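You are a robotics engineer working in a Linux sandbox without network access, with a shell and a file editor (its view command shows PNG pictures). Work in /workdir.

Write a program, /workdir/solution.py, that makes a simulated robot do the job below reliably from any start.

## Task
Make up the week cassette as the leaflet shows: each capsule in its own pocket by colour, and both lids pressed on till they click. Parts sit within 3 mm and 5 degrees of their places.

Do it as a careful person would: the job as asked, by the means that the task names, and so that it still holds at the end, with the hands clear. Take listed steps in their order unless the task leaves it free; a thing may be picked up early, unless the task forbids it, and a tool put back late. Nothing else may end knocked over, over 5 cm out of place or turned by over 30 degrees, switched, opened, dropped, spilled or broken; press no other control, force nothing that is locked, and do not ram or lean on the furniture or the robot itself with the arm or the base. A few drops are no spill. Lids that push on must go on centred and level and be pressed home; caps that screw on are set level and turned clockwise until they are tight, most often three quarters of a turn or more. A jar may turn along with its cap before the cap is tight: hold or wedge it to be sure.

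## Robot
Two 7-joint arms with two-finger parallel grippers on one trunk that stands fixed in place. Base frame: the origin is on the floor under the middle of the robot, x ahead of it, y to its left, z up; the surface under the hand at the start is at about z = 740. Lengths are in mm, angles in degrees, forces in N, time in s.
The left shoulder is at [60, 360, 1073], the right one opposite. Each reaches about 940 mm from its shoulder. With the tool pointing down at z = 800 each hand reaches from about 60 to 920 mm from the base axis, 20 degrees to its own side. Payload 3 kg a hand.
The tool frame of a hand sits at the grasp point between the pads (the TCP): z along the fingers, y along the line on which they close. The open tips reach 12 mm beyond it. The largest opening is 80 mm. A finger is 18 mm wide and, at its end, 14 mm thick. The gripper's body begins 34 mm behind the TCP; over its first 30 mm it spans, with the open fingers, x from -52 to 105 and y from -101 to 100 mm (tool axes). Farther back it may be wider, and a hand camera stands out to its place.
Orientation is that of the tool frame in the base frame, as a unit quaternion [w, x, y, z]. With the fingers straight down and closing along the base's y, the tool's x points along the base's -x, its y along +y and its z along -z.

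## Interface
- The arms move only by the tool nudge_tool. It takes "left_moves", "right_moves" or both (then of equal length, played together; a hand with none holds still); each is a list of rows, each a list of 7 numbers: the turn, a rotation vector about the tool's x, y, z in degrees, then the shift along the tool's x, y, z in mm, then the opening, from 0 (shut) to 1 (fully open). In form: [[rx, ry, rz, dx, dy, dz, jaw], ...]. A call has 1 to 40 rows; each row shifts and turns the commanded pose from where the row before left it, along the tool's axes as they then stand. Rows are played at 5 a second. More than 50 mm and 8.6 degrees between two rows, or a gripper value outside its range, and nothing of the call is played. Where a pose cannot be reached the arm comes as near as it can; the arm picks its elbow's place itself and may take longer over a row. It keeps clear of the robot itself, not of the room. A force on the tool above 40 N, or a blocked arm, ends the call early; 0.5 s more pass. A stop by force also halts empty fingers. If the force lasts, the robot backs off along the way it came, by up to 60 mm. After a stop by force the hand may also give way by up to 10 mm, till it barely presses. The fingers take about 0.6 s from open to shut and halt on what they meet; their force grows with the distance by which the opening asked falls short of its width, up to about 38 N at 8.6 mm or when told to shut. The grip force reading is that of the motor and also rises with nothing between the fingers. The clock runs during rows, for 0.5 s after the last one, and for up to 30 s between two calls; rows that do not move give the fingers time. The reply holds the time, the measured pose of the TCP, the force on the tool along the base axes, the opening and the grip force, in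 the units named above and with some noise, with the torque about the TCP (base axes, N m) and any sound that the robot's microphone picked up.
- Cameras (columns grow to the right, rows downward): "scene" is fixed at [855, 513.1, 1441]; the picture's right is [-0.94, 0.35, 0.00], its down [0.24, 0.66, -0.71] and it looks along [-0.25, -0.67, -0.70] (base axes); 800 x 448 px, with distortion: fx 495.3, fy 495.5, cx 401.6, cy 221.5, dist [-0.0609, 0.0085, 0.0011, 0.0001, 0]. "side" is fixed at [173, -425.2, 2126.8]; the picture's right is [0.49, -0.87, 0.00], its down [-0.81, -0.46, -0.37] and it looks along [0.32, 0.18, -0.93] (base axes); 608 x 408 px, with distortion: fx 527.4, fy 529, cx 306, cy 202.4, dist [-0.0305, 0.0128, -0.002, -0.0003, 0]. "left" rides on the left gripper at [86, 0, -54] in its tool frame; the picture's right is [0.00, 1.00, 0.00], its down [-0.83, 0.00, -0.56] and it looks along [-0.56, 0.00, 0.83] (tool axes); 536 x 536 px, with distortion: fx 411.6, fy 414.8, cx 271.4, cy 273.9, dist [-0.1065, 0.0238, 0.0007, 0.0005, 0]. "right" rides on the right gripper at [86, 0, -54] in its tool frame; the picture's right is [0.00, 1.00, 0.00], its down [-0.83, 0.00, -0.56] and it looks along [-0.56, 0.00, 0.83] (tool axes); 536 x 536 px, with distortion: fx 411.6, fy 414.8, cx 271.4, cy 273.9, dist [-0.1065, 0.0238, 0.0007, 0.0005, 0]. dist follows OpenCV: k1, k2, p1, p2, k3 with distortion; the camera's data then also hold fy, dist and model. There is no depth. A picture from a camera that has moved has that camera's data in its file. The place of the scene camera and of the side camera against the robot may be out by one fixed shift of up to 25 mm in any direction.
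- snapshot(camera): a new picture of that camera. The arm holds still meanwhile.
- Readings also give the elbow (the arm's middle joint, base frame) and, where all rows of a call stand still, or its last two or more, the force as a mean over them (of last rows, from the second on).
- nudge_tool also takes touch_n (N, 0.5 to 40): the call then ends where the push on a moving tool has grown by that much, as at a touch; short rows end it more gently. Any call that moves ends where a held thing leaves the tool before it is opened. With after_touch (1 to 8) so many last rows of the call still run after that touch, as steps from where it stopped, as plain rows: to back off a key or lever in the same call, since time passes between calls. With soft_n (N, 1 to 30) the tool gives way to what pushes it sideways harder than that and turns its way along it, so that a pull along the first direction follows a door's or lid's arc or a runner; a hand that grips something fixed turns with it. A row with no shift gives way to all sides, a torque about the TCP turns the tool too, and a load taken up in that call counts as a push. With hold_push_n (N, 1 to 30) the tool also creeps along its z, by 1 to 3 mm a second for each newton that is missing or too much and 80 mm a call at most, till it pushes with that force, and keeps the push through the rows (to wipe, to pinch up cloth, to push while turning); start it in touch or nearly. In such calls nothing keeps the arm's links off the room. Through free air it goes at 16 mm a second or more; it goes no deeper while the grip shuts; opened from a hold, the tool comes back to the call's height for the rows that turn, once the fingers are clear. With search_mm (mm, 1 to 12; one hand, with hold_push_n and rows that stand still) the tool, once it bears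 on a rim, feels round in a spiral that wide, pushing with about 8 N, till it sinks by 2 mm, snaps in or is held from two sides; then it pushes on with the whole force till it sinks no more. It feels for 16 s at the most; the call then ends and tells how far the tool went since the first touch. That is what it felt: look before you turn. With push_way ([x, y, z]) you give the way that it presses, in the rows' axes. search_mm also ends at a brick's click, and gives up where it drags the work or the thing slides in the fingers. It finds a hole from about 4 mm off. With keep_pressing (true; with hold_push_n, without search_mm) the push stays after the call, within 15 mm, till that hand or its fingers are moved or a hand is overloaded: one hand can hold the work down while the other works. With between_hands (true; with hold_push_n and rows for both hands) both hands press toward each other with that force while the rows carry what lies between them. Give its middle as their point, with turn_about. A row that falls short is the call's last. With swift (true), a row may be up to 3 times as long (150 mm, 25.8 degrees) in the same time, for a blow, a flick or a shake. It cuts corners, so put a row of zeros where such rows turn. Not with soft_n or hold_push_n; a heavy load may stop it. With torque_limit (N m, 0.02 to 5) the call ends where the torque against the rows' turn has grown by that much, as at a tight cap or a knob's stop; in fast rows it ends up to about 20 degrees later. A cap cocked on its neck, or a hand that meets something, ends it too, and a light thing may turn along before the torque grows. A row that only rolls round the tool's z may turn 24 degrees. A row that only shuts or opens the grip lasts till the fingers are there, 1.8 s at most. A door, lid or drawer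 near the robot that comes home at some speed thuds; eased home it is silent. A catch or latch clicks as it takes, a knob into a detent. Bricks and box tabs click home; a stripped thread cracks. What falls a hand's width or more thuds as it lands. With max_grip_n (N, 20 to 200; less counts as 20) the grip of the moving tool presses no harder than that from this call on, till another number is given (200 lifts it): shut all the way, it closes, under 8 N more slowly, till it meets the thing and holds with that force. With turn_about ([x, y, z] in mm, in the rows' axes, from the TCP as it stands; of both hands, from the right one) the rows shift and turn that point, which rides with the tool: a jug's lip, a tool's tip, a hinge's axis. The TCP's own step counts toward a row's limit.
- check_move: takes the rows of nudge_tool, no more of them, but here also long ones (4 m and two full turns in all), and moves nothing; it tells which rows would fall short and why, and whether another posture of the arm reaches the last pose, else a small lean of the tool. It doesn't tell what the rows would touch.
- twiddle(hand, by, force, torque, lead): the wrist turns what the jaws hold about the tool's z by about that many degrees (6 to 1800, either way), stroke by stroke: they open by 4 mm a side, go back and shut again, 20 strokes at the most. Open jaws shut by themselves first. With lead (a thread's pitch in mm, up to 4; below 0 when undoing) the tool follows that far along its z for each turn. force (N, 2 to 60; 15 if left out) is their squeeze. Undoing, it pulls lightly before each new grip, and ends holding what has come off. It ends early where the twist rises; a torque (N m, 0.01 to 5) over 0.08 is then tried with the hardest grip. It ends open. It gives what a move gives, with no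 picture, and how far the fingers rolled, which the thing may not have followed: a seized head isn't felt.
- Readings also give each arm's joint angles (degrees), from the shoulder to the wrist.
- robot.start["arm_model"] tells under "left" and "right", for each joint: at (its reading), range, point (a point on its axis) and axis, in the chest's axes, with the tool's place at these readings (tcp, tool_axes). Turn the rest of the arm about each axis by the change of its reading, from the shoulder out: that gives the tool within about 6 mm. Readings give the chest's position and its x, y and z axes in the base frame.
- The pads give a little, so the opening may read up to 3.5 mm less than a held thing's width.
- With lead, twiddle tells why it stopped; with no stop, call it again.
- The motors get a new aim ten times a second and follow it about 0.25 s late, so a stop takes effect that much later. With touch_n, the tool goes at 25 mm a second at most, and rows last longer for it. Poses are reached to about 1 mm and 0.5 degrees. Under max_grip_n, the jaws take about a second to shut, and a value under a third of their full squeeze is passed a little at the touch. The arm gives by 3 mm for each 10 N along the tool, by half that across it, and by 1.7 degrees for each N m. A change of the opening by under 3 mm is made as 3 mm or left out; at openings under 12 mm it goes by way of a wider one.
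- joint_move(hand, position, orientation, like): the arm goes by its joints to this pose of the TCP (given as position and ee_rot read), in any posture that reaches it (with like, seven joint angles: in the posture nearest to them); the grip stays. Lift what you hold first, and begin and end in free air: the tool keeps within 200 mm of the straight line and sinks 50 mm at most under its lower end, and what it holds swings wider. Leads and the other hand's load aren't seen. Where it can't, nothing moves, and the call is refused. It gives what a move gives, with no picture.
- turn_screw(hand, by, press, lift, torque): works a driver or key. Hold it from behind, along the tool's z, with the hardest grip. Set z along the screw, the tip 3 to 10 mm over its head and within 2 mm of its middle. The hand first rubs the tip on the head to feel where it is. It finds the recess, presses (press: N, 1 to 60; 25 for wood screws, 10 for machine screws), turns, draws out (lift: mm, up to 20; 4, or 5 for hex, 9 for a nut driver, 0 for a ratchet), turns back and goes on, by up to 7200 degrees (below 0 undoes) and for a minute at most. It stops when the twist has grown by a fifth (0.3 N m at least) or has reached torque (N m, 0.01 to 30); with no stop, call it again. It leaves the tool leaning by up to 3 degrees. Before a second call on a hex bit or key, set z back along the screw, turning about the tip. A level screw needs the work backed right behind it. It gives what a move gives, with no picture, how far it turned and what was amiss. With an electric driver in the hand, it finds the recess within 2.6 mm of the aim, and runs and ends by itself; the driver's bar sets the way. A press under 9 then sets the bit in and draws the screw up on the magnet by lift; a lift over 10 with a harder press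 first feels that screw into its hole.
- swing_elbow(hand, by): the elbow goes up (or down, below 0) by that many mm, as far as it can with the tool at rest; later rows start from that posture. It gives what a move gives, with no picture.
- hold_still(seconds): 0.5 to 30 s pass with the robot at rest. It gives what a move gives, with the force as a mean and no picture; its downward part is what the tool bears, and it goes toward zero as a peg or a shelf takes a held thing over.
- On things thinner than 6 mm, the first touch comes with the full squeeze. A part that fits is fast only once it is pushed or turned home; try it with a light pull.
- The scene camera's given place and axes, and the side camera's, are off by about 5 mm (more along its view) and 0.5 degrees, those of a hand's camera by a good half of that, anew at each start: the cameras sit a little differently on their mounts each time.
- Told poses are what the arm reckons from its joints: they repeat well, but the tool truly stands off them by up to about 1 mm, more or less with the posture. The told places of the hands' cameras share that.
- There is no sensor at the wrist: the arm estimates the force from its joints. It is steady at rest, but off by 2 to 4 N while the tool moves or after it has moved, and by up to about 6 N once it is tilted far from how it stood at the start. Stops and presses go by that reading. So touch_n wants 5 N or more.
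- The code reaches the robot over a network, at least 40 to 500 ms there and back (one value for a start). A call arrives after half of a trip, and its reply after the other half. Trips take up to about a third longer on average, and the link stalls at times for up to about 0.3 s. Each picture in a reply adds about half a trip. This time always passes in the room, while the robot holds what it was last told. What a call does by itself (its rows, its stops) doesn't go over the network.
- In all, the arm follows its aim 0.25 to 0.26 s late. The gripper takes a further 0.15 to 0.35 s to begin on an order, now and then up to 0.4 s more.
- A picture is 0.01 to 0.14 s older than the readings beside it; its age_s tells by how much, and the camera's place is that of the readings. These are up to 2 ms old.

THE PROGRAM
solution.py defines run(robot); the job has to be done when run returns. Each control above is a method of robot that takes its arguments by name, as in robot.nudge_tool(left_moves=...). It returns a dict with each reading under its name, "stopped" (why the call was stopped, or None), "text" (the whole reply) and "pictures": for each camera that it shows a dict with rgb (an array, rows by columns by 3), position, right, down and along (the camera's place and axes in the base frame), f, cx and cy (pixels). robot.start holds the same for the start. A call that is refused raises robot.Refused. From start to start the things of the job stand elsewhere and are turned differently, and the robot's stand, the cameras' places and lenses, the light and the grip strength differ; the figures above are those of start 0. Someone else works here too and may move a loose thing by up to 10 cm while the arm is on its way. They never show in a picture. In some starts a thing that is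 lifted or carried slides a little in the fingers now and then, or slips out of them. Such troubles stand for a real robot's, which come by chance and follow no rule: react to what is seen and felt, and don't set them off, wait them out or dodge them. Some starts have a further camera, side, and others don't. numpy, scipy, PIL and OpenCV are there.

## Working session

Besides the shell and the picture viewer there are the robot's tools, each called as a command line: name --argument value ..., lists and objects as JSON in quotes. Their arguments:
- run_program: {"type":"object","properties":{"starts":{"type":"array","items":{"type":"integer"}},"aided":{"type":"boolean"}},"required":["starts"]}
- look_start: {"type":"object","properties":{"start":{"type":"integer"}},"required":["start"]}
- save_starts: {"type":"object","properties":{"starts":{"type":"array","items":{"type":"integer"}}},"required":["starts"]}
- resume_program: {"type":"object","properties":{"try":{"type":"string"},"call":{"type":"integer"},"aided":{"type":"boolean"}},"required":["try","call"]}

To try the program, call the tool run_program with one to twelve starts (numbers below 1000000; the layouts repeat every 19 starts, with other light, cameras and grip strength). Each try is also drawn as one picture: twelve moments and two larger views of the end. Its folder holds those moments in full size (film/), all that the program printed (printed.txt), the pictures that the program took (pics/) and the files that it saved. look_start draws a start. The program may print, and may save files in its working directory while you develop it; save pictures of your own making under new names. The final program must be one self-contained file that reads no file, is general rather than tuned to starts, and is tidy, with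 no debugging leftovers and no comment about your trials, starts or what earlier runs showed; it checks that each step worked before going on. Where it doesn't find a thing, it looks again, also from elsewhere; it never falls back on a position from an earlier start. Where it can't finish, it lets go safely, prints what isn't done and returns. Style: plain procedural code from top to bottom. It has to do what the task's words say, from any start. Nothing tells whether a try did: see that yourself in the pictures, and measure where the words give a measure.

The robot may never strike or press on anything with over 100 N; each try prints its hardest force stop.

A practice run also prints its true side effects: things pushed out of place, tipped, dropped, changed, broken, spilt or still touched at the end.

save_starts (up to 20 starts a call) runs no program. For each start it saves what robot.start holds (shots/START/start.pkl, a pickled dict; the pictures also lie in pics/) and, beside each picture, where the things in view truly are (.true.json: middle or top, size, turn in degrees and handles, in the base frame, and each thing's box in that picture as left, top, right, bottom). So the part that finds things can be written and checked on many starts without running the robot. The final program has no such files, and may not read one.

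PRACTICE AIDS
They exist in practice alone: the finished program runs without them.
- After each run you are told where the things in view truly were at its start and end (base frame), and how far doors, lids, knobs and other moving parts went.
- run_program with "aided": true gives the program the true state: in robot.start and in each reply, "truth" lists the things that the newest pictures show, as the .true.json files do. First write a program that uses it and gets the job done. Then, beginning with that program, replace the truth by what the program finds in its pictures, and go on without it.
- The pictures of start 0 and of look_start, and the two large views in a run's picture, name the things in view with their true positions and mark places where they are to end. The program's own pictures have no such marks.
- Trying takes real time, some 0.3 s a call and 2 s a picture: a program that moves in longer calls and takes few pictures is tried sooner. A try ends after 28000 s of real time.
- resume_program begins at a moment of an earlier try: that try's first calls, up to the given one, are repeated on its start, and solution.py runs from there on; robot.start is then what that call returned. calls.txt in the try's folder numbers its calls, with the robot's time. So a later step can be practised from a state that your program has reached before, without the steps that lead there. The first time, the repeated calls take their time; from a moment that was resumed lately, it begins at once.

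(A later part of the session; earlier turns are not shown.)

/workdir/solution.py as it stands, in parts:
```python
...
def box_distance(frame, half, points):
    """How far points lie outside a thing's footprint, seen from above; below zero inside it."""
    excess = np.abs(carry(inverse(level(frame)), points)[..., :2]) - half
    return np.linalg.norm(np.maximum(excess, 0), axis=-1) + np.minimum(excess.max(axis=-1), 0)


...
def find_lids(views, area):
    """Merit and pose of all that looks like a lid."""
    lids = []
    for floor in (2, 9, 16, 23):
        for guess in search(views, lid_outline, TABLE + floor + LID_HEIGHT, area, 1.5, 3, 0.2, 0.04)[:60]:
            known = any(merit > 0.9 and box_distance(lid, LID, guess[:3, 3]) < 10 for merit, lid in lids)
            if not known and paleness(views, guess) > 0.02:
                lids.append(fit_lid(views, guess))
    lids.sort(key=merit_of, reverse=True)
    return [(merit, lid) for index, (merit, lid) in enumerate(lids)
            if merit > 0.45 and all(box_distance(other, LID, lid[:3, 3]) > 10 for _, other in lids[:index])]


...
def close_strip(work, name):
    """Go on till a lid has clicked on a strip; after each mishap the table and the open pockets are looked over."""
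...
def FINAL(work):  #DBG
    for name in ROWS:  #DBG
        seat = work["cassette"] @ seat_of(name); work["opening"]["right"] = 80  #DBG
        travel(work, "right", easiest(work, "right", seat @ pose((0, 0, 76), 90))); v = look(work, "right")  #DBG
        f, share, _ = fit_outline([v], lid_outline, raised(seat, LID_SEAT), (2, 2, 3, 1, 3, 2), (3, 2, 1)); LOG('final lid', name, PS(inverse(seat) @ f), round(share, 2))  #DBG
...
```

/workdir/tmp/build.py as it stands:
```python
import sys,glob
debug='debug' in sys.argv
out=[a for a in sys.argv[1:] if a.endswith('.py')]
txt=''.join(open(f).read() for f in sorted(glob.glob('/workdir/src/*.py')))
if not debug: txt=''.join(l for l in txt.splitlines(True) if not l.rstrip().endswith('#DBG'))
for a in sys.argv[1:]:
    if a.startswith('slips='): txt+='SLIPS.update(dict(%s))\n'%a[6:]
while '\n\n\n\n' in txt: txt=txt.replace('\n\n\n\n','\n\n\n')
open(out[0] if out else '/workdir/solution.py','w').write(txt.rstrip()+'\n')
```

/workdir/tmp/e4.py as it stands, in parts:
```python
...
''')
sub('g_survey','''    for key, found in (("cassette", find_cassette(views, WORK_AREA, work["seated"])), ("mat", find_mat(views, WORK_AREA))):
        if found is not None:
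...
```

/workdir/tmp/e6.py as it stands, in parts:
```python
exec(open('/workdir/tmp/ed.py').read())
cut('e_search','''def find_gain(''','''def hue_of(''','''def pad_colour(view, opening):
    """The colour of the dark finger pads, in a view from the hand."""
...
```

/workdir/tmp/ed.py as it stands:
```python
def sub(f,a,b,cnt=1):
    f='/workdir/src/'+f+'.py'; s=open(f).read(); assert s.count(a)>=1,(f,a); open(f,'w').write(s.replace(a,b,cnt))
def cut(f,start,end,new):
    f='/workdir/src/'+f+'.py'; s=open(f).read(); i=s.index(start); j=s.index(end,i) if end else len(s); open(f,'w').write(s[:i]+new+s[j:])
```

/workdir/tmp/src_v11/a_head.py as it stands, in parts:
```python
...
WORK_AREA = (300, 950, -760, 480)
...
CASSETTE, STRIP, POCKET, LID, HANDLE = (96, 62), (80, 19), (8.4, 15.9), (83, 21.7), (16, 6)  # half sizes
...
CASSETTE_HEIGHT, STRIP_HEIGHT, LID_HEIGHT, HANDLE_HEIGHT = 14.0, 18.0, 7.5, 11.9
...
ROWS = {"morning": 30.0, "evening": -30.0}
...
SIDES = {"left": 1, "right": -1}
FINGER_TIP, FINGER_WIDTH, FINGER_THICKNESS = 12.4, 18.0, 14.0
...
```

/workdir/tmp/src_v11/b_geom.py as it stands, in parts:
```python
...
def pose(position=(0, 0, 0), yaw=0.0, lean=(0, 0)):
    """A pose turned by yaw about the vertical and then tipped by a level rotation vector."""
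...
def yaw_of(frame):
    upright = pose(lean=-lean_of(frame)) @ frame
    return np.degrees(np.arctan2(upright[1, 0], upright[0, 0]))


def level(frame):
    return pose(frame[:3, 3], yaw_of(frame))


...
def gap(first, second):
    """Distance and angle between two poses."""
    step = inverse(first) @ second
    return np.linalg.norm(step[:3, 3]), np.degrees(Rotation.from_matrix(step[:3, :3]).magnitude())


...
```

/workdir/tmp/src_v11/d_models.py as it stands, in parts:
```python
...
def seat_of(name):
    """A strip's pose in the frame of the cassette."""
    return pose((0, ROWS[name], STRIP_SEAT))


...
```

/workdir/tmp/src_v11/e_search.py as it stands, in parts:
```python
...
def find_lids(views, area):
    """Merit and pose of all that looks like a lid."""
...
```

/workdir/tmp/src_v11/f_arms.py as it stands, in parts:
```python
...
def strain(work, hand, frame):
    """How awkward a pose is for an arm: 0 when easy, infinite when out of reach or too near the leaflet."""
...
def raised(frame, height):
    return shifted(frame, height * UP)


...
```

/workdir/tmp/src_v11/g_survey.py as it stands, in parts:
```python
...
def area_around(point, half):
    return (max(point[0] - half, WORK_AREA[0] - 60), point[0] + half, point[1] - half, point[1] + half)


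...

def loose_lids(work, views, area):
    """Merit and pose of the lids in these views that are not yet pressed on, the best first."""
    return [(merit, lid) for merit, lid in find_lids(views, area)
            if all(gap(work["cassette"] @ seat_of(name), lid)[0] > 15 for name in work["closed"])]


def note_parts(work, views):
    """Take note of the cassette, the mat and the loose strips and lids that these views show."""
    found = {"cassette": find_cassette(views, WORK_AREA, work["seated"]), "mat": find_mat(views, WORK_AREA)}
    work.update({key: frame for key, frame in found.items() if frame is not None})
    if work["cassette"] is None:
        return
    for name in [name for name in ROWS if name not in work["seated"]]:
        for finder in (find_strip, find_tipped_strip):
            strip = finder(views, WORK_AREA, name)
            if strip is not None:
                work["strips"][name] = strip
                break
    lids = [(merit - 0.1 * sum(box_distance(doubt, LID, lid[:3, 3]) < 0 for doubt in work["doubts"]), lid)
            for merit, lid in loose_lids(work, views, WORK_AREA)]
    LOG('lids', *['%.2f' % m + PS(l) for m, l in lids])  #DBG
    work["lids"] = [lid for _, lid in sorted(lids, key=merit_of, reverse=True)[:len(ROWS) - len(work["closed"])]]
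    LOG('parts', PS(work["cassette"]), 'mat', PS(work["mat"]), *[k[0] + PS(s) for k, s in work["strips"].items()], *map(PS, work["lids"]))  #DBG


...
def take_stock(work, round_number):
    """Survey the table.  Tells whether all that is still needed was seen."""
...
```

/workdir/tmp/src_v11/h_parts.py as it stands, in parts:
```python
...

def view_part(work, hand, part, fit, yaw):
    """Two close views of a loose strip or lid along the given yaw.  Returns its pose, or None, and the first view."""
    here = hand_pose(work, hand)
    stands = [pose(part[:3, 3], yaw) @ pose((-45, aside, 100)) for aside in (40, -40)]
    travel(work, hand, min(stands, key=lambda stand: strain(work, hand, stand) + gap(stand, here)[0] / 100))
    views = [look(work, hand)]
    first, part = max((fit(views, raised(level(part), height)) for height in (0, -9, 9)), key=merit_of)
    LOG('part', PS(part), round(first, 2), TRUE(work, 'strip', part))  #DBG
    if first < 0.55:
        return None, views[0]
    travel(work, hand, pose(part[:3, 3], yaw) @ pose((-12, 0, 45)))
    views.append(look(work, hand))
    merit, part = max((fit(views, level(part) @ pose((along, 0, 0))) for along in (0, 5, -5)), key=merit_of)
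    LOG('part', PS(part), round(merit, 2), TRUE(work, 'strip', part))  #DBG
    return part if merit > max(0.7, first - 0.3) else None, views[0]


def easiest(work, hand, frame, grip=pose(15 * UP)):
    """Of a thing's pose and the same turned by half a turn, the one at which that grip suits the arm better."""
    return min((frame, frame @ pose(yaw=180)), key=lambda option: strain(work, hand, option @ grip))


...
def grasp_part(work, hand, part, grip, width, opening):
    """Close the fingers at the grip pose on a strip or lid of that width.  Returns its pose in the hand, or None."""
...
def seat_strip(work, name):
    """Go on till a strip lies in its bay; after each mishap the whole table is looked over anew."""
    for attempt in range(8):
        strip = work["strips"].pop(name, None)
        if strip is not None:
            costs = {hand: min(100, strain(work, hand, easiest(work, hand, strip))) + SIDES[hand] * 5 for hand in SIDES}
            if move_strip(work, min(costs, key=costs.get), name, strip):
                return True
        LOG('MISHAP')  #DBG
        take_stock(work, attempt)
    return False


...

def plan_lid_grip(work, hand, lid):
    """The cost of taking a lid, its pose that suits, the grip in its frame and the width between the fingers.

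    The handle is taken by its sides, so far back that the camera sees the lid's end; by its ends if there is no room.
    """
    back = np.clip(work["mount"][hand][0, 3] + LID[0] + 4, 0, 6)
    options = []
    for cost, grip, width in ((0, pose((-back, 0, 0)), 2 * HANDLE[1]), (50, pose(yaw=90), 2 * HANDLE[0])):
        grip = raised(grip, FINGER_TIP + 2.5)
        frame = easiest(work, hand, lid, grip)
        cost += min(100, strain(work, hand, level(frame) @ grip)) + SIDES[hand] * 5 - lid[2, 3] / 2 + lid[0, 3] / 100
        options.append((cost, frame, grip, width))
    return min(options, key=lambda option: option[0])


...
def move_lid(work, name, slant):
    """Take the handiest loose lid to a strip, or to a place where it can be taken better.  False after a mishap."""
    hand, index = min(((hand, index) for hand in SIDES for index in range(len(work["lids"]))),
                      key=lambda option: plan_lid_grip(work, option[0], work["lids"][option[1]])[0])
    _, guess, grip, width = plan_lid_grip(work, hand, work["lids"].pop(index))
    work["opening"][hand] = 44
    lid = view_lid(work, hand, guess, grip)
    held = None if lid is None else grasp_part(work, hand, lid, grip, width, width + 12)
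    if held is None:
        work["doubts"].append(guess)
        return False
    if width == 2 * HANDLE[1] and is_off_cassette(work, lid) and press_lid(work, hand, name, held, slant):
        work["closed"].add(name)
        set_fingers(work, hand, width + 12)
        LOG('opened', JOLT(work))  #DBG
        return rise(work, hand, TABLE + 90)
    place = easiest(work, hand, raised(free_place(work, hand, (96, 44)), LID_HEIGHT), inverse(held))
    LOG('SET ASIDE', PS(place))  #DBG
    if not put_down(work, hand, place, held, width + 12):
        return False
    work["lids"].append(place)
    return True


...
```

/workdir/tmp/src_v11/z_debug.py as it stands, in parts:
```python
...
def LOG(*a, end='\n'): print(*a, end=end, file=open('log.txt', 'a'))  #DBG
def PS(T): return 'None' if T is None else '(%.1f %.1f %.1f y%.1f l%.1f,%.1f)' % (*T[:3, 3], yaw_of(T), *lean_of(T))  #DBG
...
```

```bash
cd /workdir; cat tmp/ed.py; cat > tmp/p1.py <<'E'
exec(open('/workdir/tmp/ed.py').read())
sub('g_survey','''    """Merit and pose of the lids in these views that are not yet pressed on, the best first."""
    return [(merit, lid) for merit, lid in find_lids(views, area)
            if all(gap(work["cassette"] @ seat_of(name), lid)[0] > 15 for name in work["closed"])]
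''','''    """Merit and pose of the lids in these views that are not accounted for, the best first."""
    return [(merit, lid) for merit, lid in find_lids(views, area) if not is_known_lid(work, lid)]
''')
sub('g_survey','''def loose_lids(work, views, area):''','''def is_known_lid(work, lid):
    """Whether a lid at this pose is pressed on or listed already."""
    known = work["lids"] + [work["cassette"] @ seat_of(name) for name in work["closed"]]
    return any(gap(other, lid)[0] < 15 for other in known)


def loose_lids(work, views, area):''')
cut('g_survey','    lids = [(merit - 0.1 * sum(',"    LOG('parts'",'''    work["lids"].clear()
    lids = [lid for _, lid in loose_lids(work, views, WORK_AREA)]
    LOG('lids', *['%.2f' % m + PS(l) for m, l in loose_lids(work, views, WORK_AREA)])  #DBG
    needed = len(ROWS) - len(work["closed"])
    work["lids"], work["doubts"] = lids[:needed], lids[needed:]
''')
sub('h_parts','def view_part(work, hand, part, fit, yaw):','def view_part(work, hand, part, fit, yaw, least=0.7):')
sub('h_parts','merit > max(0.7, first - 0.3)','merit > max(least, first - 0.3)')
cut('h_parts','def plan_lid_grip(','    if width == 2 * HANDLE[1] and is_off','''def plan_lid_grip(work, lid):
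    """The cost of taking a lid, the hand, the lid's pose that suits, the grip in its frame and the grip's width.

    The handle is taken by its sides, so far back that the camera sees the lid's end; by its ends if there is no room.
    """
    options = []
    for hand in SIDES:
        back = np.clip(work["mount"][hand][0, 3] + LID[0] + 4, 0, 6)
        for cost, grip, width in ((0, pose((-back, 0, 0)), 2 * HANDLE[1]), (50, pose(yaw=90), 2 * HANDLE[0])):
            grip = raised(grip, FINGER_TIP + 2.5)
            frame = easiest(work, hand, lid, grip)
            cost += min(100, strain(work, hand, level(frame) @ grip)) + SIDES[hand] * 5
            options.append((cost - lid[2, 3] / 2 + lid[0, 3] / 100, hand, frame, grip, width))
    return min(options, key=lambda option: option[0])


def view_lid(work, hand, guess, grip):
    """The pose of a loose lid from close by, or None; if it is not at the guess, it is sought nearby."""
    work["opening"][hand] = 44
    lid, view = view_part(work, hand, guess, fit_lid, yaw_of(guess @ grip), 0.82)
    if lid is not None and not is_known_lid(work, lid):
        return lid
    for merit, lid in loose_lids(work, [view], area_around(guess[:3, 3], 150))[:1]:
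        if merit > 0.75:
            lid = easiest(work, hand, lid, grip)
            lid, _ = view_part(work, hand, lid, fit_lid, yaw_of(lid @ grip), 0.82)
            return None if lid is None or is_known_lid(work, lid) else lid
    return None


def confirm_lids(work):
    """List only the lids that a close look bears out.  One that is missing may lie on the cassette, hard to see."""
    seats = [work["cassette"] @ raised(seat_of(name), LID_HEIGHT) for name in ROWS]
    guesses, work["lids"] = work["lids"] + seats + work["doubts"][:3], []
    for guess in guesses:
        if len(work["lids"]) + len(work["closed"]) < len(ROWS):
            _, hand, guess, grip, _ = plan_lid_grip(work, guess)
            lid = view_lid(work, hand, guess, grip)
            if lid is not None:
                work["lids"].append(lid)
    LOG('confirmed', *map(PS, work["lids"]))  #DBG


def move_lid(work, name, slant):
    """Take the handiest loose lid to a strip, or to a place where it can be taken better.  False after a mishap."""
    work["lids"].sort(key=lambda lid: plan_lid_grip(work, lid)[0])
    _, hand, guess, grip, width = plan_lid_grip(work, work["lids"].pop(0))
    lid = view_lid(work, hand, guess, grip)
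    held = None if lid is None else grasp_part(work, hand, lid, grip, width, width + 12)
    if held is None:
        return False
''')
sub('h_parts','''            take_stock(work, attempt)
        if name in work["closed"]:''','''            take_stock(work, attempt)
            confirm_lids(work)
        if name in work["closed"]:''')
E
python3 tmp/p1.py; git diff --no-index tmp/src_v11 src | head -150; cat tmp/drv_lid.py; grep -n "def free_place" -A22 src/*.py; grep -n "def straighten" -B45 -A45 src/i_caps.py
```

```text
def sub(f,a,b,cnt=1):
    f='/workdir/src/'+f+'.py'; s=open(f).read(); assert s.count(a)>=1,(f,a); open(f,'w').write(s.replace(a,b,cnt))
def cut(f,start,end,new):
    f='/workdir/src/'+f+'.py'; s=open(f).read(); i=s.index(start); j=s.index(end,i) if end else len(s); open(f,'w').write(s[:i]+new+s[j:])
def drive(work, hand):
    LOG('=== lids')
    for name in ROWS: LOG('closed', close_strip(work, name))
    FINAL(work)
src/i_caps.py:164:def free_place(work, hand, half):
src/i_caps.py-165-    """The nearest flat and free place of that half size that both arms reach with ease."""
src/i_caps.py-166-    spots = grid(np.arange(430, 700, 10), np.arange(-120, 200, 10), 0)
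src/i_caps.py-167-    around = ground_height(work, spots[:, None] + grid(*[np.arange(-size, size + 1, 4) for size in half], 0), None, 3.0)
src/i_caps.py-168-    reach = np.maximum(*[np.linalg.norm((spots - shoulder)[:, :2], axis=1) for shoulder in work["shoulder"].values()])
src/i_caps.py-169-    costs = np.linalg.norm((spots - hand_pose(work, hand)[:3, 3])[:, :2], axis=1) + 10 * np.maximum(reach - 735, 0)
src/i_caps.py-170-    best = np.argmin(costs + 1e4 * (np.ptp(around, axis=1) > 0) + 1e4 * (around[:, 0] > TABLE + MAT_FLOOR))
src/i_caps.py-171-    return pose(spots[best] + around[best, 0] * UP)
src/i_caps.py-172-
src/i_caps.py-173-
src/i_caps.py-174-def lay_down(work, hand, held, colour):
src/i_caps.py-175-    """Lay the held capsule on a free place.  Tells whether it got there."""
src/i_caps.py-176-    place = free_place(work, hand, (32, 32))
src/i_caps.py-177-    _, goal = plan_release(work, hand, held, place, np.arange(-20, 21, 10))
src/i_caps.py-178-    goal = raised(goal, max(0.9, place[2, 3] + CAPSULE_RADIUS + 0.2 - (goal @ held)[2, 3]))
src/i_caps.py-179-    move(work, hand, *way_round(work, hand, raised(goal, TABLE + 55 - goal[2, 3])), raised(goal, 13))
src/i_caps.py-180-    arrived = holds_capsule(work, hand)
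src/i_caps.py-181-    if arrived:
src/i_caps.py-182-        lower(work, hand, hand_pose(work, hand)[2, 3] - goal[2, 3], 5)
src/i_caps.py-183-        frame = hand_pose(work, hand) @ held
src/i_caps.py-184-        work["capsules"].append({"pose": pose((*frame[:2, 3], place[2, 3] + CAPSULE_RADIUS), yaw_of(frame)),
src/i_caps.py-185-                                 "colour": colour})
src/i_caps.py-186-    let_go(work, hand)
252-        if track_cassette(work, [view]):
253-            return view
254-        if not find_cassette_again(work, hand):
255-            break
256-    return None
257-
258-
259-def pocket_content(work, view, name, index):
260-    """The colour of the capsule that lies in a pocket, "empty", or None where that is not clear."""
261-    pocket = pocket_pose(work, name, index)
262-    inside = colour_at([view], carry(pocket, grid(np.arange(-6, 7, 2), (-2, -1, 0, 1, 2), CAPSULE_SEAT + 2)))
263-    ground = colour_at([view], carry(pocket, grid(np.arange(-10, 11, 4), (-11, 11), 0)))
264-    if inside is None or ground is None:
265-        return None
266-    LOG('  pocket', name, index, np.log(inside / inside[1]), round(np.log(inside.mean() / ground.mean()), 2), capsule_colour(inside, 0.78 * ground), REL(work, pocket))  #DBG
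267-    return "empty" if hue_of(inside) == name else capsule_colour(inside, 0.78 * ground)
268-
269-
270-def lies_well(work, view, name, index):
271-    """Whether the capsule in a pocket lies straight, with its far end on the floor and not up on the rim."""
272-    pocket = pocket_pose(work, name, index)
273-    far = -np.sign(carry(inverse(pocket), view["camera"][:3, 3])[0])
274-    end = colour_at([view], carry(pocket, grid(far * np.arange(7, 10), (-1.5, 0, 1.5), CAPSULE_SEAT)))
275-    rim = [colour_at([view], carry(pocket, grid(far * 16, y + np.arange(-1, 1.1, 0.5), 0))) for y in range(-6, 7, 3)]
276-    if end is not None and hue_of(end) == name or any(colour is not None and hue_of(colour) != name for colour in rim):
277-        LOG('  skew NOT FLAT', REL(work, pocket))  #DBG
278-        return False
279-    frame, _, _ = fit_outline([view], capsule_outline, raised(pocket, CAPSULE_SEAT),
280-                              (2, 1, 0.1, 0.01, 0.01, 0.01), (3, 1.5, 1))
281-    LOG('  skew', capsule_skew(view, frame), PS(inverse(pocket) @ frame), REL(work, pocket))  #DBG
282-    return abs(capsule_skew(view, frame)) < 2.5
283-
284-
285-def plan_stroke(work, hand, name, index):
286-    """A pose in which an edge of the shut fingers lies along a pocket's capsule, and the way across it from there."""
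287-    options = []
288-    for yaw in (0, 180):
289-        pocket = pocket_pose(work, name, index) @ pose(yaw=yaw)
290-        for side in (1, -1):
291-            edge = pocket @ pose((0, 6.5 * side, -3), 0, (-20 * side, 0))
292-            frame = edge @ pose((0, -FINGER_THICKNESS * side, FINGER_TIP))
293-            options.append((strain(work, hand, frame), frame, -side * pocket[:3, 1]))
294-    return min(options, key=lambda option: option[0])
295-
296-
297:def straighten(work, name, index):
298-    """Roll a capsule that lies askew against its pocket's side till it lies straight."""
299-    hand = min(SIDES, key=lambda hand: plan_stroke(work, hand, name, index)[0] + 2 * (hand != work["busy"]))
300-    for _ in range(6):
301-        view = view_pocket(work, hand, name, index)
302-        cost, frame, across = plan_stroke(work, hand, name, index)
303-        if view is None or cost == np.inf or lies_well(work, view, name, index):
304-            return
305-        set_fingers(work, hand, 0)
306-        if travel(work, hand, raised(frame, 12)) and settle(work, hand, raised(frame, 12), 0.5):
307-            lower(work, hand, 13.5, 10, 14)
308-            LOG('  stroke', hand, PS(inverse(frame) @ hand_pose(work, hand)), round(hand_pose(work, hand)[2, 3] - frame[2, 3], 1), work["reading"][hand + "_force"], end=' ')  #DBG
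309-            axes = (hand_pose(work, hand) @ TOOL_AXES)[:3, :3].T
310-            play(work, hand, [[0, 0, 0, *(axes @ step)] for step in [-UP] + [across] * 6])
311-            LOG('->', round(hand_pose(work, hand)[2, 3] - frame[2, 3], 1), work["reading"][hand + "_force"])  #DBG
312-        rise(work, hand, TABLE + 70)
313-        work["opening"][hand] = 18
314-
315-
316-def choose_capsule(work, name, index):
317-    """The hand and the capsule to go on with, and whether that hand also reaches the pocket."""
318-    filling = {hand: plan_filling(work, hand, pose((0, 0, -9)), name, index)[0] for hand in SIDES}
319-    options = []
320-    for capsule in work["capsules"]:
321-        if capsule["colour"] == work["plan"][name][index]:
322-            for hand in SIDES:
323-                direct = filling[hand] <= max(5, min(filling.values()))
324-                cost = plan_grasp(work, hand, capsule)[0] + (filling[hand] if direct else 12)
325-                cost += 2 * (hand != work["busy"])
326-                cost += max(0, box_distance(work["mat"], MAT, capsule["pose"][:3, 3]) - 150) / 5
327-                if cost < np.inf:
328-                    options.append((cost, hand, capsule, direct))
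329-    return min(options, key=lambda option: option[0])[1:] if options else None
330-
331-
332-def bring_capsule(work, name, index):
333-    """Take a capsule of the pocket's colour there, or to a place from which that is easier.  False after a mishap."""
334-    choice = choose_capsule(work, name, index)
335-    if choice is None:
336-        return False
337-    hand, capsule, direct = choice
338-    place = capsule["pose"][:3, 3]
339-    capsule = close_in_on(work, hand, capsule)
340-    held = None if capsule is None else pick_capsule(work, hand, capsule)
341-    if held is None:
342-        work["misses"].append((hand, pose(place, yaw_of(hand_pose(work, hand)))))bash: git: command not found
```

```bash
cd /workdir; cat > tmp/p2.py <<'E'
exec(open('/workdir/tmp/ed.py').read())
cut('g_survey','    work["lids"].clear()',"    LOG('parts'",'''    work["lids"] = []
    lids = [lid for _, lid in loose_lids(work, views, WORK_AREA)]
    needed = len(ROWS) - len(work["closed"])
    work["lids"], work["doubts"] = lids[:needed], lids[needed:]
''')
sub('g_survey','''    """Merit and pose of the lids in these views that are not accounted for, the best first."""
    return [(merit, lid) for merit, lid in find_lids(views, area) if not is_known_lid(work, lid)]
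''','''    """Merit and pose of the lids in these views that are not accounted for, the best first."""
    return [(merit, lid) for merit, lid in find_lids(views, area) if not is_known_lid(work, lid)]
''')
sub('e_search','''    lids.sort(key=merit_of, reverse=True)
''','''    lids.sort(key=merit_of, reverse=True)
    LOG('lids', *['%.2f' % m + PS(l) for i, (m, l) in enumerate(lids) if m > .45 and all(box_distance(o, LID, l[:3, 3]) > 10 for _, o in lids[:i])])  #DBG
''')
E
python3 tmp/p2.py; cat > tmp/drv_lid2.py <<'E'
def drive(work, hand):
    LOG('=== lids')
    for name in ROWS:
        if name not in work['closed']: LOG('closed', close_strip(work, name))
    FINAL(work)
E
python3 tmp/dev.py 038_start97 151 tmp/drv_lid2.py; tail -c 1500 solution.py | head -c 600
```

```text
resume 038_start97 call 637 hand left
y([[-0.0015561587445771102, 0.8264052378300616, 0.5630736730277859, -86.4050413012692], [0.9999971909832478, 0.002292709046477645, -0.0006012577176763845, -0.2525549435021504], [-0.001787846631157719, 0.5630711556919502, -0.8264064842631357, 54.74865129383246], [0.0, 0.0, 0.0, 1.0]])},'filled':{('morning', 0):'green',('morning', 1):'red',('morning', 2):'green',('morning', 3):'red',('morning', 4):'green',('morning', 5):'white',('morning', 6):'white',('evening', 0):'black',('evening', 1):'white',('evening', 2):'black',('evening', 3):'red',('evening', 4):'black',('evening', 5):'green',('evening',
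```

resume_program --try "038_start97" --call 637 --aided true

```text
start 97: the program ran to its end; ended at 1300 s after 114 calls; force stops 0; side effects: none; picture: runs/039_start97/film.png
truly, at the start (base frame, mm): week cassette middle [681.0, -155.0, 747.0], turned -66.0 degrees; morning strip middle [429.0, -335.0, 749.0], turned 106.0 degrees; moringa capsule middle [476.0, 53.0, 745.0], turned 43.0 degrees; beetroot capsule middle [687.0, 172.0, 749.0], turned 12.0 degrees; moringa capsule middle [586.0, 115.0, 749.0], turned -21.0 degrees; beetroot capsule middle [705.0, 109.0, 749.0], turned 104.0 degrees; moringa capsule middle [606.0, 46.0, 749.0], turned -77.0 degrees; calcium capsule middle [747.0, 177.0, 749.0], turned -2.0 degrees; calcium capsule middle [768.0, 109.0, 749.0], turned -179.0 degrees; evening strip middle [631.0, -421.0, 753.0], turned -90.0 degrees; black seed capsule middle [623.0, 216.0, 749.0], turned -2.0 degrees; calcium capsule middle [718.0, 262.0, 749.0], turned 94.0 degrees; black seed capsule middle [639.0, 166.0, 749.0], turned -105.0 degrees; beetroot capsule middle [683.0, 222.0, 749.0], turned -2.0 degrees; black seed capsule middle [632.0, 117.0, 749.0], turned -2.0 degrees; moringa capsule middle [556.0, 177.0, 749.0], turned -173.0 degrees
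truly, at the end (base frame, mm): week cassette middle [681.0, -157.0, 747.0], turned -65.0 degrees; morning strip middle [706.0, -141.0, 755.0], turned -65.0 degrees; moringa capsule middle [697.0, -125.0, 758.0], turned 25.0 degrees; beetroot capsule middle [654.0, -170.0, 758.0], turned -157.0 degrees; moringa capsule middle [717.0, -165.0, 758.0], turned -155.0 degrees; beetroot capsule middle [691.0, -106.0, 758.0], turned 25.0 degrees; moringa capsule middle [681.0, -84.0, 758.0], turned -155.0 degrees; calcium capsule middle [734.0, -205.0, 758.0], turned -155.0 degrees; calcium capsule middle [633.0, -130.0, 758.0], turned 25.0 degrees; evening strip middle [652.0, -166.0, 755.0], turned -65.0 degrees; black seed capsule middle [682.0, -229.0, 758.0], turned 23.0 degrees; calcium capsule middle [726.0, -186.0, 758.0], turned 24.0 degrees; black seed capsule middle [645.0, -149.0, 758.0], turned -155.0 degrees; beetroot capsule middle [709.0, -145.0, 758.0], turned -157.0 degrees; black seed capsule middle [661.0, -190.0, 758.0], turned 23.0 degrees; moringa capsule middle [670.0, -211.0, 758.0], turned -157.0 degrees
```

```bash
cd /workdir; cat runs/039_start97/printed.txt; sed -n '/=== lids/,$p' runs/039_start97/log.txt | cut -c1-200 | grep -vE "skew|cassette \(|^stopped|^settle|^capsules" | sed -E 's/( +#[0-9]+){3,}/ #../'
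```

```text
=== lids
MISHAP
 #.. lids 0.78(708.1 -144.0 766.5 y114.4 l-2.2,-3.9) 0.55(643.5 -146.0 775.3 y114.0 l5.4,-16.5)
parts (680.4 -156.5 754.0 y-65.4 l0.2,-0.0) mat (659.4 144.6 748.2 y5.4 l0.0,0.0) (643.5 -146.0 775.3 y114.0 l5.4,-16.5)
   #10 part (641.7 -138.7 756.2 y113.8 l-6.5,3.1) 0.6 T[652 -166 755 y-66 t0]
   #11 part (643.9 -145.2 756.5 y114.6 l0.4,-3.9) 0.63 T[652 -166 755 y-66 t0]
lids 1.07(711.9 -136.9 756.2 y112.9 l-0.0,-2.0) 0.96(674.0 -179.1 770.2 y112.7 l-3.9,12.0)
   #12 part (675.0 -183.9 775.4 y111.4 l-9.2,5.4) 0.97 T[652 -166 755 y-66 t0]
   #13 part (673.9 -178.9 770.1 y112.8 l-2.6,11.3) 0.91 T[652 -166 755 y-66 t0]
confirmed (673.9 -178.9 770.1 y112.8 l-2.6,11.3)
   #14 part (674.3 -180.5 771.4 y112.4 l-7.4,15.3) 0.97 T[652 -166 755 y-66 t0]
   #15 part (673.8 -178.8 769.6 y113.0 l-3.7,12.8) 0.94 T[652 -166 755 y-66 t0]
grasp (0.2 0.1 0.5 y0.2 l0.0,0.1)
SET ASIDE (480.0 -120.0 747.5 y0.0 l0.0,0.0)
   #23 part (480.0 -119.9 749.0 y-0.2 l1.0,-1.2) 0.99 T[652 -166 755 y-66 t0]
   #24 part (480.1 -119.6 747.7 y0.0 l0.6,-0.1) 1.0 T[652 -166 755 y-66 t0]
grasp (-0.3 0.1 0.6 y0.3 l-0.2,0.1)
   #25 held (1.0 0.0 -15.5 y0.0 l0.0,-0.1) 0.87 (1.2 -0.1 -15.0 y-0.1 l-0.1,0.2) 0.87
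   #26 held (1.0 0.0 -15.5 y0.0 l0.0,-0.1) 0.94 (1.4 -0.5 -15.3 y0.1 l-0.2,-0.1) 0.89
   #27 held (1.0 0.0 -15.5 y0.0 l0.0,-0.1) 0.97 (0.8 -0.4 -15.6 y-1.0 l-0.2,-3.3) 0.88
strip under lid (-0.2 0.0 0.1 y-0.2 l-0.0,-0.0) 
lowered (-0.5 -0.6 0.5 y0.1 l0.0,0.0) [-2.1, -0.3, 0.2] 
heard snap
pressed 17.1 4.0 [-10.2, -4.0, 28.1] 
eased 3.7 [-0.4, 0.9, 1.2] 
opened 
closed True
   #28 final lid morning (0.4 -0.8 3.4 y-0.1 l1.5,-0.3) 0.74
   #29 final lid evening (0.2 -1.0 3.4 y-0.2 l0.5,-0.7) 0.67
```

```bash
cd /workdir; cat > tmp/p3.py <<'E'
exec(open('/workdir/tmp/ed.py').read())
cut('h_parts','    for merit, lid in loose_lids(work, [view]','def confirm_lids','''    nearby = [lid for merit, lid in loose_lids(work, [view], area_around(guess[:3, 3], 150)) if merit > 0.75]
    for guess in nearby[:2]:
        guess = easiest(work, hand, guess, grip)
        lid, _ = view_part(work, hand, guess, fit_lid, yaw_of(guess @ grip), 0.82)
        if lid is not None and not is_known_lid(work, lid):
            return lid
    return None


''')
E
python3 tmp/p3.py; rm -rf tmp/src_v12; cp -r src tmp/src_v12; python3 tmp/build.py tmp/final.py && python3 tmp/lint.py tmp/final.py long; python3 tmp/build.py debug slips=strip=0.1,lid=0.45,capsule=0,most=2
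```

```text
unused top ['run']
unused in drawing_outline {'eye'}
unused in find_mount {'eye'}
UNDEFINED in park {'suppress'}
1859 lines; 0 over 120
```

run_program --starts '[102,103,104,105,106,107,108,109]' --aided true

```text
start 102: the program ran to its end; ended at 3392 s after 1450 calls; force stops 0; side effects: none; picture: runs/040_start102/film.png
truly, at the start (base frame, mm): week cassette middle [676.0, -114.0, 747.0], turned 159.0 degrees; morning strip middle [450.0, -265.0, 749.0], turned 119.0 degrees; moringa capsule middle [603.0, 214.0, 749.0], turned 102.0 degrees; beetroot capsule middle [698.0, 224.0, 749.0], turned 11.0 degrees; moringa capsule middle [556.0, 179.0, 749.0], turned 114.0 degrees; beetroot capsule middle [715.0, 187.0, 749.0], turned 45.0 degrees; moringa capsule middle [606.0, 74.0, 749.0], turned 88.0 degrees; calcium capsule middle [757.0, 228.0, 749.0], turned -3.0 degrees; calcium capsule middle [785.0, 194.0, 749.0], turned -155.0 degrees; evening strip middle [649.0, -376.0, 753.0], turned -90.0 degrees; black seed capsule middle [643.0, 253.0, 749.0], turned 154.0 degrees; calcium capsule middle [754.0, 278.0, 749.0], turned 4.0 degrees; black seed capsule middle [638.0, 220.0, 749.0], turned -3.0 degrees; beetroot capsule middle [690.0, 311.0, 749.0], turned -166.0 degrees; black seed capsule middle [658.0, 152.0, 749.0], turned -41.0 degrees; moringa capsule middle [452.0, 305.0, 745.0], turned 158.0 degrees
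truly, at the end (base frame, mm): week cassette middle [678.0, -116.0, 747.0], turned 159.0 degrees; morning strip middle [671.0, -145.0, 755.0], turned 159.0 degrees; moringa capsule middle [648.0, -135.0, 758.0], turned 69.0 degrees; beetroot capsule middle [667.0, -142.0, 758.0], turned -111.0 degrees; moringa capsule middle [649.0, -71.0, 758.0], turned 69.0 degrees; beetroot capsule middle [709.0, -161.0, 758.0], turned 69.0 degrees; moringa capsule middle [729.0, -167.0, 758.0], turned 68.0 degrees; calcium capsule middle [626.0, -129.0, 758.0], turned -111.0 degrees; calcium capsule middle [730.0, -102.0, 758.0], turned 72.0 degrees; evening strip middle [693.0, -89.0, 755.0], turned 159.0 degrees; black seed capsule middle [670.0, -79.0, 758.0], turned 67.0 degrees; calcium capsule middle [606.0, -120.0, 758.0], turned -111.0 degrees; black seed capsule middle [628.0, -64.0, 758.0], turned -111.0 degrees; beetroot capsule middle [689.0, -88.0, 758.0], turned 68.0 degrees; black seed capsule middle [710.0, -95.0, 758.0], turned -111.0 degrees; moringa capsule middle [688.0, -152.0, 758.0], turned 69.0 degrees
Not done: the morning lid, the evening lid

start 103: the program ran to its end; ended at 1466 s after 726 calls; force stops 0; side effects: none; picture: runs/040_start103/film.png
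truly, at the start (base frame, mm): week cassette middle [601.0, -214.0, 747.0], turned 176.0 degrees; morning strip middle [550.0, -454.0, 753.0], turned -98.0 degrees; moringa capsule middle [559.0, 145.0, 749.0], turned 125.0 degrees; beetroot capsule middle [695.0, 150.0, 749.0], turned 7.0 degrees; moringa capsule middle [465.0, 20.0, 745.0], turned -69.0 degrees; beetroot capsule middle [695.0, 100.0, 749.0], turned 7.0 degrees; moringa capsule middle [508.0, -10.0, 745.0], turned 85.0 degrees; calcium capsule middle [721.0, 125.0, 749.0], turned 178.0 degrees; calcium capsule middle [755.0, 100.0, 749.0], turned 7.0 degrees; evening strip middle [618.0, -463.0, 753.0], turned -98.0 degrees; black seed capsule middle [625.0, 243.0, 749.0], turned 147.0 degrees; calcium capsule middle [779.0, 244.0, 750.0], turned -73.0 degrees; black seed capsule middle [623.0, 175.0, 749.0], turned -130.0 degrees; beetroot capsule middle [695.0, 200.0, 749.0], turned -7.0 degrees; black seed capsule middle [635.0, 100.0, 749.0], turned -7.0 degrees; moringa capsule middle [552.0, 244.0, 750.0], turned 73.0 degrees
truly, at the end (base frame, mm): week cassette middle [600.0, -215.0, 747.0], turned 176.0 degrees; morning strip middle [601.0, -245.0, 755.0], turned 176.0 degrees; moringa capsule middle [619.0, -245.0, 758.0], turned 88.0 degrees; beetroot capsule middle [601.0, -187.0, 758.0], turned -94.0 degrees; moringa capsule middle [662.0, -250.0, 758.0], turned -94.0 degrees; beetroot capsule middle [640.0, -248.0, 758.0], turned 86.0 degrees; calcium capsule middle [554.0, -243.0, 758.0], turned 87.0 degrees; calcium capsule middle [532.0, -239.0, 758.0], turned -92.0 degrees; evening strip middle [605.0, -185.0, 755.0], turned 176.0 degrees; black seed capsule middle [534.0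, -182.0, 758.0], turned 86.0 degrees; calcium capsule middle [644.0, -190.0, 758.0], turned -93.0 degrees; black seed capsule middle [580.0, -185.0, 758.0], turned -94.0 degrees; beetroot capsule middle [597.0, -244.0, 758.0], turned -94.0 degrees; black seed capsule middle [623.0, -188.0, 758.0], turned -94.0 degrees; moringa capsule middle [557.0, -183.0, 758.0], turned 86.0 degrees; black seed capsule middle [667.0, -191.0, 758.0], turned 88.0 degrees
The cassette is made up and both lids have clicked.

start 104: the program ran to its end; ended at 1300 s after 737 calls; force stops 0; side effects: none; picture: runs/040_start104/film.png
truly, at the start (base frame, mm): week cassette middle [616.0, -265.0, 747.0], turned -92.0 degrees; morning strip middle [594.0, -558.0, 753.0], turned -92.0 degrees; moringa capsule middle [484.0, 97.0, 745.0], turned -78.0 degrees; beetroot capsule middle [695.0, 100.0, 749.0], turned 7.0 degrees; moringa capsule middle [558.0, 34.0, 749.0], turned 146.0 degrees; beetroot capsule middle [701.0, 63.0, 749.0], turned 164.0 degrees; moringa capsule middle [567.0, -44.0, 749.0], turned 172.0 degrees; calcium capsule middle [776.0, 122.0, 749.0], turned -160.0 degrees; calcium capsule middle [757.0, 28.0, 749.0], turned 121.0 degrees; evening strip middle [650.0, -569.0, 753.0], turned -89.0 degrees; black seed capsule middle [627.0, 217.0, 745.0], turned -2.0 degrees; calcium capsule middle [753.0, 193.0, 749.0], turned 37.0 degrees; black seed capsule middle [670.0, 156.0, 749.0], turned 143.0 degrees; beetroot capsule middle [699.0, 199.0, 749.0], turned 166.0 degrees; black seed capsule middle [612.0, 41.0, 749.0], turned -168.0 degrees; moringa capsule middle [437.0, 127.0, 745.0], turned 151.0 degrees
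truly, at the end (base frame, mm): week cassette middle [617.0, -266.0, 747.0], turned -91.0 degrees; morning strip middle [647.0, -262.0, 755.0], turned -91.0 degrees; moringa capsule middle [649.0, -200.0, 758.0], turned 179.0 degrees; beetroot capsule middle [649.0, -266.0, 758.0], turned -3.0 degrees; moringa capsule middle [648.0, -289.0, 758.0], turned -1.0 degrees; beetroot capsule middle [647.0, -222.0, 758.0], turned -1.0 degrees; moringa capsule middle [587.0, -309.0, 758.0], turned 179.0 degrees; calcium capsule middle [647.0, -332.0, 758.0], turned -2.0 degrees; calcium capsule middle [648.0, -311.0, 758.0], turned 179.0 degrees; evening strip middle [587.0, -261.0, 755.0], turned -91.0 degrees; black seed capsule middle [587.0, -332.0, 758.0], turned 177.0 degrees; calcium capsule middle [590.0, -221.0, 758.0], turned -1.0 degrees; black seed capsule middle [588.0, -287.0, 758.0], turned -2.0 degrees; beetroot capsule middle [587.0, -266.0, 758.0], turned -3.0 degrees; black seed capsule middle [587.0, -200.0, 758.0], turned 179.0 degrees; moringa capsule middle [649.0, -245.0, 758.0], turned -1.0 degrees
The cassette is made up and both lids have clicked.

start 105: the program ran to its end; ended at 1113 s after 747 calls; force stops 0; side effects: none; picture: runs/040_start105/film.png
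truly, at the start (base frame, mm): week cassette middle [608.0, -145.0, 747.0], turned 179.0 degrees; morning strip middle [574.0, -487.0, 753.0], turned -84.0 degrees; moringa capsule middle [582.0, 179.0, 749.0], turned -1.0 degrees; beetroot capsule middle [702.0, 177.0, 749.0], turned 6.0 degrees; moringa capsule middle [563.0, 146.0, 749.0], turned 148.0 degrees; beetroot capsule middle [699.0, 117.0, 749.0], turned -119.0 degrees; moringa capsule middle [580.0, 35.0, 750.0], turned 111.0 degrees; calcium capsule middle [744.0, 183.0, 749.0], turned -138.0 degrees; calcium capsule middle [771.0, 115.0, 749.0], turned 95.0 degrees; evening strip middle [639.0, -455.0, 753.0], turned -86.0 degrees; black seed capsule middle [661.0, 244.0, 749.0], turned -34.0 degrees; calcium capsule middle [738.0, 270.0, 749.0], turned -67.0 degrees; black seed capsule middle [642.0, 178.0, 749.0], turned -8.0 degrees; beetroot capsule middle [703.0, 227.0, 749.0], turned -8.0 degrees; black seed capsule middle [633.0, 144.0, 749.0], turned 33.0 degrees; moringa capsule middle [460.0, 216.0, 745.0], turned 173.0 degrees
truly, at the end (base frame, mm): week cassette middle [608.0, -145.0, 747.0], turned 179.0 degrees; morning strip middle [612.0, -175.0, 755.0], turned 179.0 degrees; moringa capsule middle [586.0, -173.0, 758.0], turned -90.0 degrees; beetroot capsule middle [609.0, -114.0, 758.0], turned -90.0 degrees; moringa capsule middle [675.0, -174.0, 758.0], turned 89.0 degrees; beetroot capsule middle [609.0, -173.0, 758.0], turned -91.0 degrees; moringa capsule middle [564.0, -115.0, 758.0], turned 89.0 degrees; calcium capsule middle [564.0, -173.0, 758.0], turned -89.0 degrees; calcium capsule middle [652.0, -116.0, 758.0], turned 89.0 degrees; evening strip middle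 [612.0, -116.0, 755.0], turned 179.0 degrees; black seed capsule middle [630.0, -115.0, 758.0], turned -91.0 degrees; calcium capsule middle [542.0, -174.0, 758.0], turned -91.0 degrees; black seed capsule middle [585.0, -116.0, 758.0], turned -91.0 degrees; beetroot capsule middle [651.0, -173.0, 758.0], turned -91.0 degrees; black seed capsule middle [541.0, -115.0, 758.0], turned 89.0 degrees; moringa capsule middle [631.0, -173.0, 758.0], turned 89.0 degrees
The cassette is made up and both lids have clicked.

start 106: the program ran to its end; ended at 1151 s after 720 calls; force stops 0; side effects: none; picture: runs/040_start106/film.png
truly, at the start (base frame, mm): week cassette middle [694.0, -202.0, 747.0], turned -102.0 degrees; morning strip middle [623.0, -484.0, 753.0], turned -91.0 degrees; moringa capsule middle [620.0, 97.0, 749.0], turned 85.0 degrees; beetroot capsule middle [764.0, 80.0, 749.0], turned -145.0 degrees; moringa capsule middle [567.0, 34.0, 745.0], turned 100.0 degrees; beetroot capsule middle [751.0, 40.0, 749.0], turned 8.0 degrees; moringa capsule middle [651.0, 7.0, 749.0], turned -99.0 degrees; calcium capsule middle [801.0, 102.0, 749.0], turned -124.0 degrees; calcium capsule middle [810.0, 56.0, 749.0], turned 70.0 degrees; evening strip middle [681.0, -463.0, 753.0], turned -92.0 degrees; black seed capsule middle [690.0, 139.0, 749.0], turned -6.0 degrees; calcium capsule middle [810.0, 140.0, 749.0], turned 1.0 degrees; black seed capsule middle [671.0, 88.0, 749.0], turned 6.0 degrees; beetroot capsule middle [743.0, 184.0, 749.0], turned -54.0 degrees; black seed capsule middle [710.0, 29.0, 749.0], turned 5.0 degrees; moringa capsule middle [600.0, 167.0, 749.0], turned -131.0 degrees
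truly, at the end (base frame, mm): week cassette middle [693.0, -202.0, 747.0], turned -102.0 degrees; morning strip middle [723.0, -205.0, 755.0], turned -102.0 degrees; moringa capsule middle [735.0, -145.0, 758.0], turned -13.0 degrees; beetroot capsule middle [720.0, -209.0, 758.0], turned 168.0 degrees; moringa capsule middle [654.0, -239.0, 758.0], turned 168.0 degrees; beetroot capsule middle [730.0, -166.0, 758.0], turned -11.0 degrees; moringa capsule middle [725.0, -186.0, 758.0], turned 167.0 degrees; calcium capsule middle [711.0, -253.0, 758.0], turned 169.0 degrees; calcium capsule middle [672.0, -152.0, 758.0], turned -11.0 degrees; evening strip middle [664.0, -192.0, 755.0], turned -102.0 degrees; black seed capsule middle [648.0, -260.0, 758.0], turned -13.0 degrees; calcium capsule middle [707.0, -273.0, 758.0], turned 168.0 degrees; black seed capsule middle [658.0, -218.0, 758.0], turned -11.0 degrees; beetroot capsule middle [664.0, -196.0, 758.0], turned 168.0 degrees; black seed capsule middle [667.0, -173.0, 758.0], turned -12.0 degrees; moringa capsule middle [715.0, -231.0, 758.0], turned 168.0 degrees
The cassette is made up and both lids have clicked.

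start 107: the program ran to its end; ended at 1261 s after 741 calls; force stops 0; side effects: none; picture: runs/040_start107/film.png
truly, at the start (base frame, mm): week cassette middle [621.0, -258.0, 747.0], turned 14.0 degrees; morning strip middle [568.0, -590.0, 753.0], turned -85.0 degrees; moringa capsule middle [589.0, 35.0, 749.0], turned -91.0 degrees; beetroot capsule middle [695.0, 50.0, 749.0], turned 7.0 degrees; moringa capsule middle [430.0, -50.0, 745.0], turned 39.0 degrees; beetroot capsule middle [701.0, -29.0, 749.0], turned 100.0 degrees; moringa capsule middle [481.0, -76.0, 745.0], turned -134.0 degrees; calcium capsule middle [766.0, 65.0, 749.0], turned 129.0 degrees; calcium capsule middle [766.0, -27.0, 749.0], turned 167.0 degrees; evening strip middle [636.0, -584.0, 753.0], turned -85.0 degrees; black seed capsule middle [668.0, 140.0, 749.0], turned -55.0 degrees; calcium capsule middle [725.0, 141.0, 749.0], turned -105.0 degrees; black seed capsule middle [617.0, 48.0, 749.0], turned 92.0 degrees; beetroot capsule middle [695.0, 100.0, 749.0], turned -7.0 degrees; black seed capsule middle [641.0, 12.0, 749.0], turned -167.0 degrees; moringa capsule middle [552.0, 95.0, 749.0], turned -38.0 degrees
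truly, at the end (base frame, mm): week cassette middle [621.0, -258.0, 747.0], turned 14.0 degrees; morning strip middle [610.0, -230.0, 755.0], turned 14.0 degrees; moringa capsule middle [669.0, -275.0, 758.0], turned -77.0 degrees; beetroot capsule middle [613.0, -230.0, 758.0], turned 104.0 degrees; moringa capsule middle [593.0, -234.0, 758.0], turned 104.0 degrees; beetroot capsule middle [570.0, -241.0, 758.0], turned 104.0 degrees; moringa capsule middle [551.0, -246.0, 758.0], turned -75.0 degrees; calcium capsule middle [678.0, -215.0, 758.0], turned 104.0 degrees; calcium capsule middle [656.0, -220.0, 758.0], turned -76.0 degrees; evening strip middle [623.0, -288.0, 755.0], turned 14.0 degrees; black seed capsule middle [692.0, -272.0, 758.0], turned -75.0 degrees; calcium capsule middle [584.0, -298.0, 758.0], turned -76.0 degrees; black seed capsule middle [649.0, -281.0, 758.0], turned 104.0 degrees; beetroot capsule middle [626.0, -286.0, 758.0], turned 104.0 degrees; black seed capsule middle [606.0, -290.0, 758.0], turned -77.0 degrees; moringa capsule middle [635.0, -225.0, 758.0], turned -75.0 degrees
The cassette is made up and both lids have clicked.

start 108: the program ran to its end; ended at 1203 s after 739 calls; force stops 0; side effects: none; picture: runs/040_start108/film.png
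truly, at the start (base frame, mm): week cassette middle [607.0, -149.0, 747.0], turned -30.0 degrees; morning strip middle [548.0, -434.0, 753.0], turned -95.0 degrees; moringa capsule middle [472.0, 144.0, 745.0], turned -20.0 degrees; beetroot capsule middle [695.0, 150.0, 749.0], turned 7.0 degrees; moringa capsule middle [575.0, 100.0, 749.0], turned 0.0 degrees; beetroot capsule middle [715.0, 69.0, 749.0], turned -138.0 degrees; moringa capsule middle [579.0, 8.0, 749.0], turned 164.0 degrees; calcium capsule middle [755.0, 150.0, 749.0], turned -7.0 degrees; calcium capsule middle [766.0, 29.0, 749.0], turned -90.0 degrees; evening strip middle [616.0, -440.0, 753.0], turned -95.0 degrees; black seed capsule middle [611.0, 234.0, 749.0], turned 34.0 degrees; calcium capsule middle [755.0, 200.0, 749.0], turned 0.0 degrees; black seed capsule middle [635.0, 150.0, 749.0], turned -7.0 degrees; beetroot capsule middle [669.0, 185.0, 749.0], turned -28.0 degrees; black seed capsule middle [614.0, 112.0, 749.0], turned -175.0 degrees; moringa capsule middle [506.0, 214.0, 745.0], turned 125.0 degrees
truly, at the end (base frame, mm): week cassette middle [608.0, -149.0, 747.0], turned -30.0 degrees; morning strip middle [619.0, -120.0, 755.0], turned -30.0 degrees; moringa capsule middle [567.0, -88.0, 758.0], turned -120.0 degrees; beetroot capsule middle [593.0, -176.0, 758.0], turned -120.0 degrees; moringa capsule middle [603.0, -110.0, 758.0], turned -120.0 degrees; beetroot capsule middle [624.0, -122.0, 758.0], turned -121.0 degrees; moringa capsule middle [632.0, -196.0, 758.0], turned 60.0 degrees; calcium capsule middle [662.0, -144.0, 758.0], turned -119.0 degrees; calcium capsule middle [555.0, -152.0, 758.0], turned -120.0 degrees; evening strip middle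 [590.0, -173.0, 755.0], turned -30.0 degrees; black seed capsule middle [650.0, -210.0, 758.0], turned 60.0 degrees; calcium capsule middle [680.0, -157.0, 758.0], turned -120.0 degrees; black seed capsule middle [537.0, -140.0, 758.0], turned -120.0 degrees; beetroot capsule middle [583.0, -101.0, 758.0], turned -120.0 degrees; black seed capsule middle [574.0, -162.0, 758.0], turned 60.0 degrees; moringa capsule middle [643.0, -134.0, 758.0], turned 59.0 degrees
The cassette is made up and both lids have clicked.

start 109: the program ran to its end; ended at 1311 s after 742 calls; force stops 0; side effects: none; picture: runs/040_start109/film.png
truly, at the start (base frame, mm): week cassette middle [753.0, -87.0, 747.0], turned 148.0 degrees; morning strip middle [457.0, -398.0, 749.0], turned -69.0 degrees; moringa capsule middle [531.0, 186.0, 745.0], turned -78.0 degrees; beetroot capsule middle [745.0, 200.0, 749.0], turned 7.0 degrees; moringa capsule middle [494.0, 78.0, 745.0], turned -130.0 degrees; beetroot capsule middle [783.0, 116.0, 749.0], turned -143.0 degrees; moringa capsule middle [625.0, 100.0, 749.0], turned 0.0 degrees; calcium capsule middle [825.0, 214.0, 749.0], turned 91.0 degrees; calcium capsule middle [805.0, 150.0, 749.0], turned 7.0 degrees; evening strip middle [689.0, -384.0, 753.0], turned -93.0 degrees; black seed capsule middle [690.0, 230.0, 749.0], turned -6.0 degrees; calcium capsule middle [805.0, 250.0, 749.0], turned 0.0 degrees; black seed capsule middle [685.0, 200.0, 749.0], turned -7.0 degrees; beetroot capsule middle [763.0, 289.0, 749.0], turned -23.0 degrees; black seed capsule middle [665.0, 167.0, 749.0], turned 98.0 degrees; moringa capsule middle [536.0, 252.0, 745.0], turned -117.0 degrees
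truly, at the end (base frame, mm): week cassette middle [755.0, -86.0, 747.0], turned 148.0 degrees; morning strip middle [742.0, -113.0, 755.0], turned 148.0 degrees; moringa capsule middle [795.0, -145.0, 758.0], turned -122.0 degrees; beetroot capsule middle [775.0, -136.0, 758.0], turned -122.0 degrees; moringa capsule middle [757.0, -123.0, 758.0], turned -122.0 degrees; beetroot capsule middle [739.0, -109.0, 758.0], turned 58.0 degrees; moringa capsule middle [720.0, -100.0, 758.0], turned 59.0 degrees; calcium capsule middle [808.0, -85.0, 758.0], turned 58.0 degrees; calcium capsule middle [682.0, -76.0, 758.0], turned -122.0 degrees; evening strip middle [775.0, -63.0, 755.0], turned 148.0 degrees; black seed capsule middle [754.0, -48.0, 758.0], turned -122.0 degrees; calcium capsule middle [702.0, -88.0, 758.0], turned -123.0 degrees; black seed capsule middle [715.0, -24.0, 758.0], turned -122.0 degrees; beetroot capsule middle [771.0, -63.0, 758.0], turned -122.0 degrees; black seed capsule middle [827.0, -94.0, 758.0], turned 58.0 degrees; moringa capsule middle [732.0, -38.0, 758.0], turned -122.0 degrees
The cassette is made up and both lids have clicked.
```

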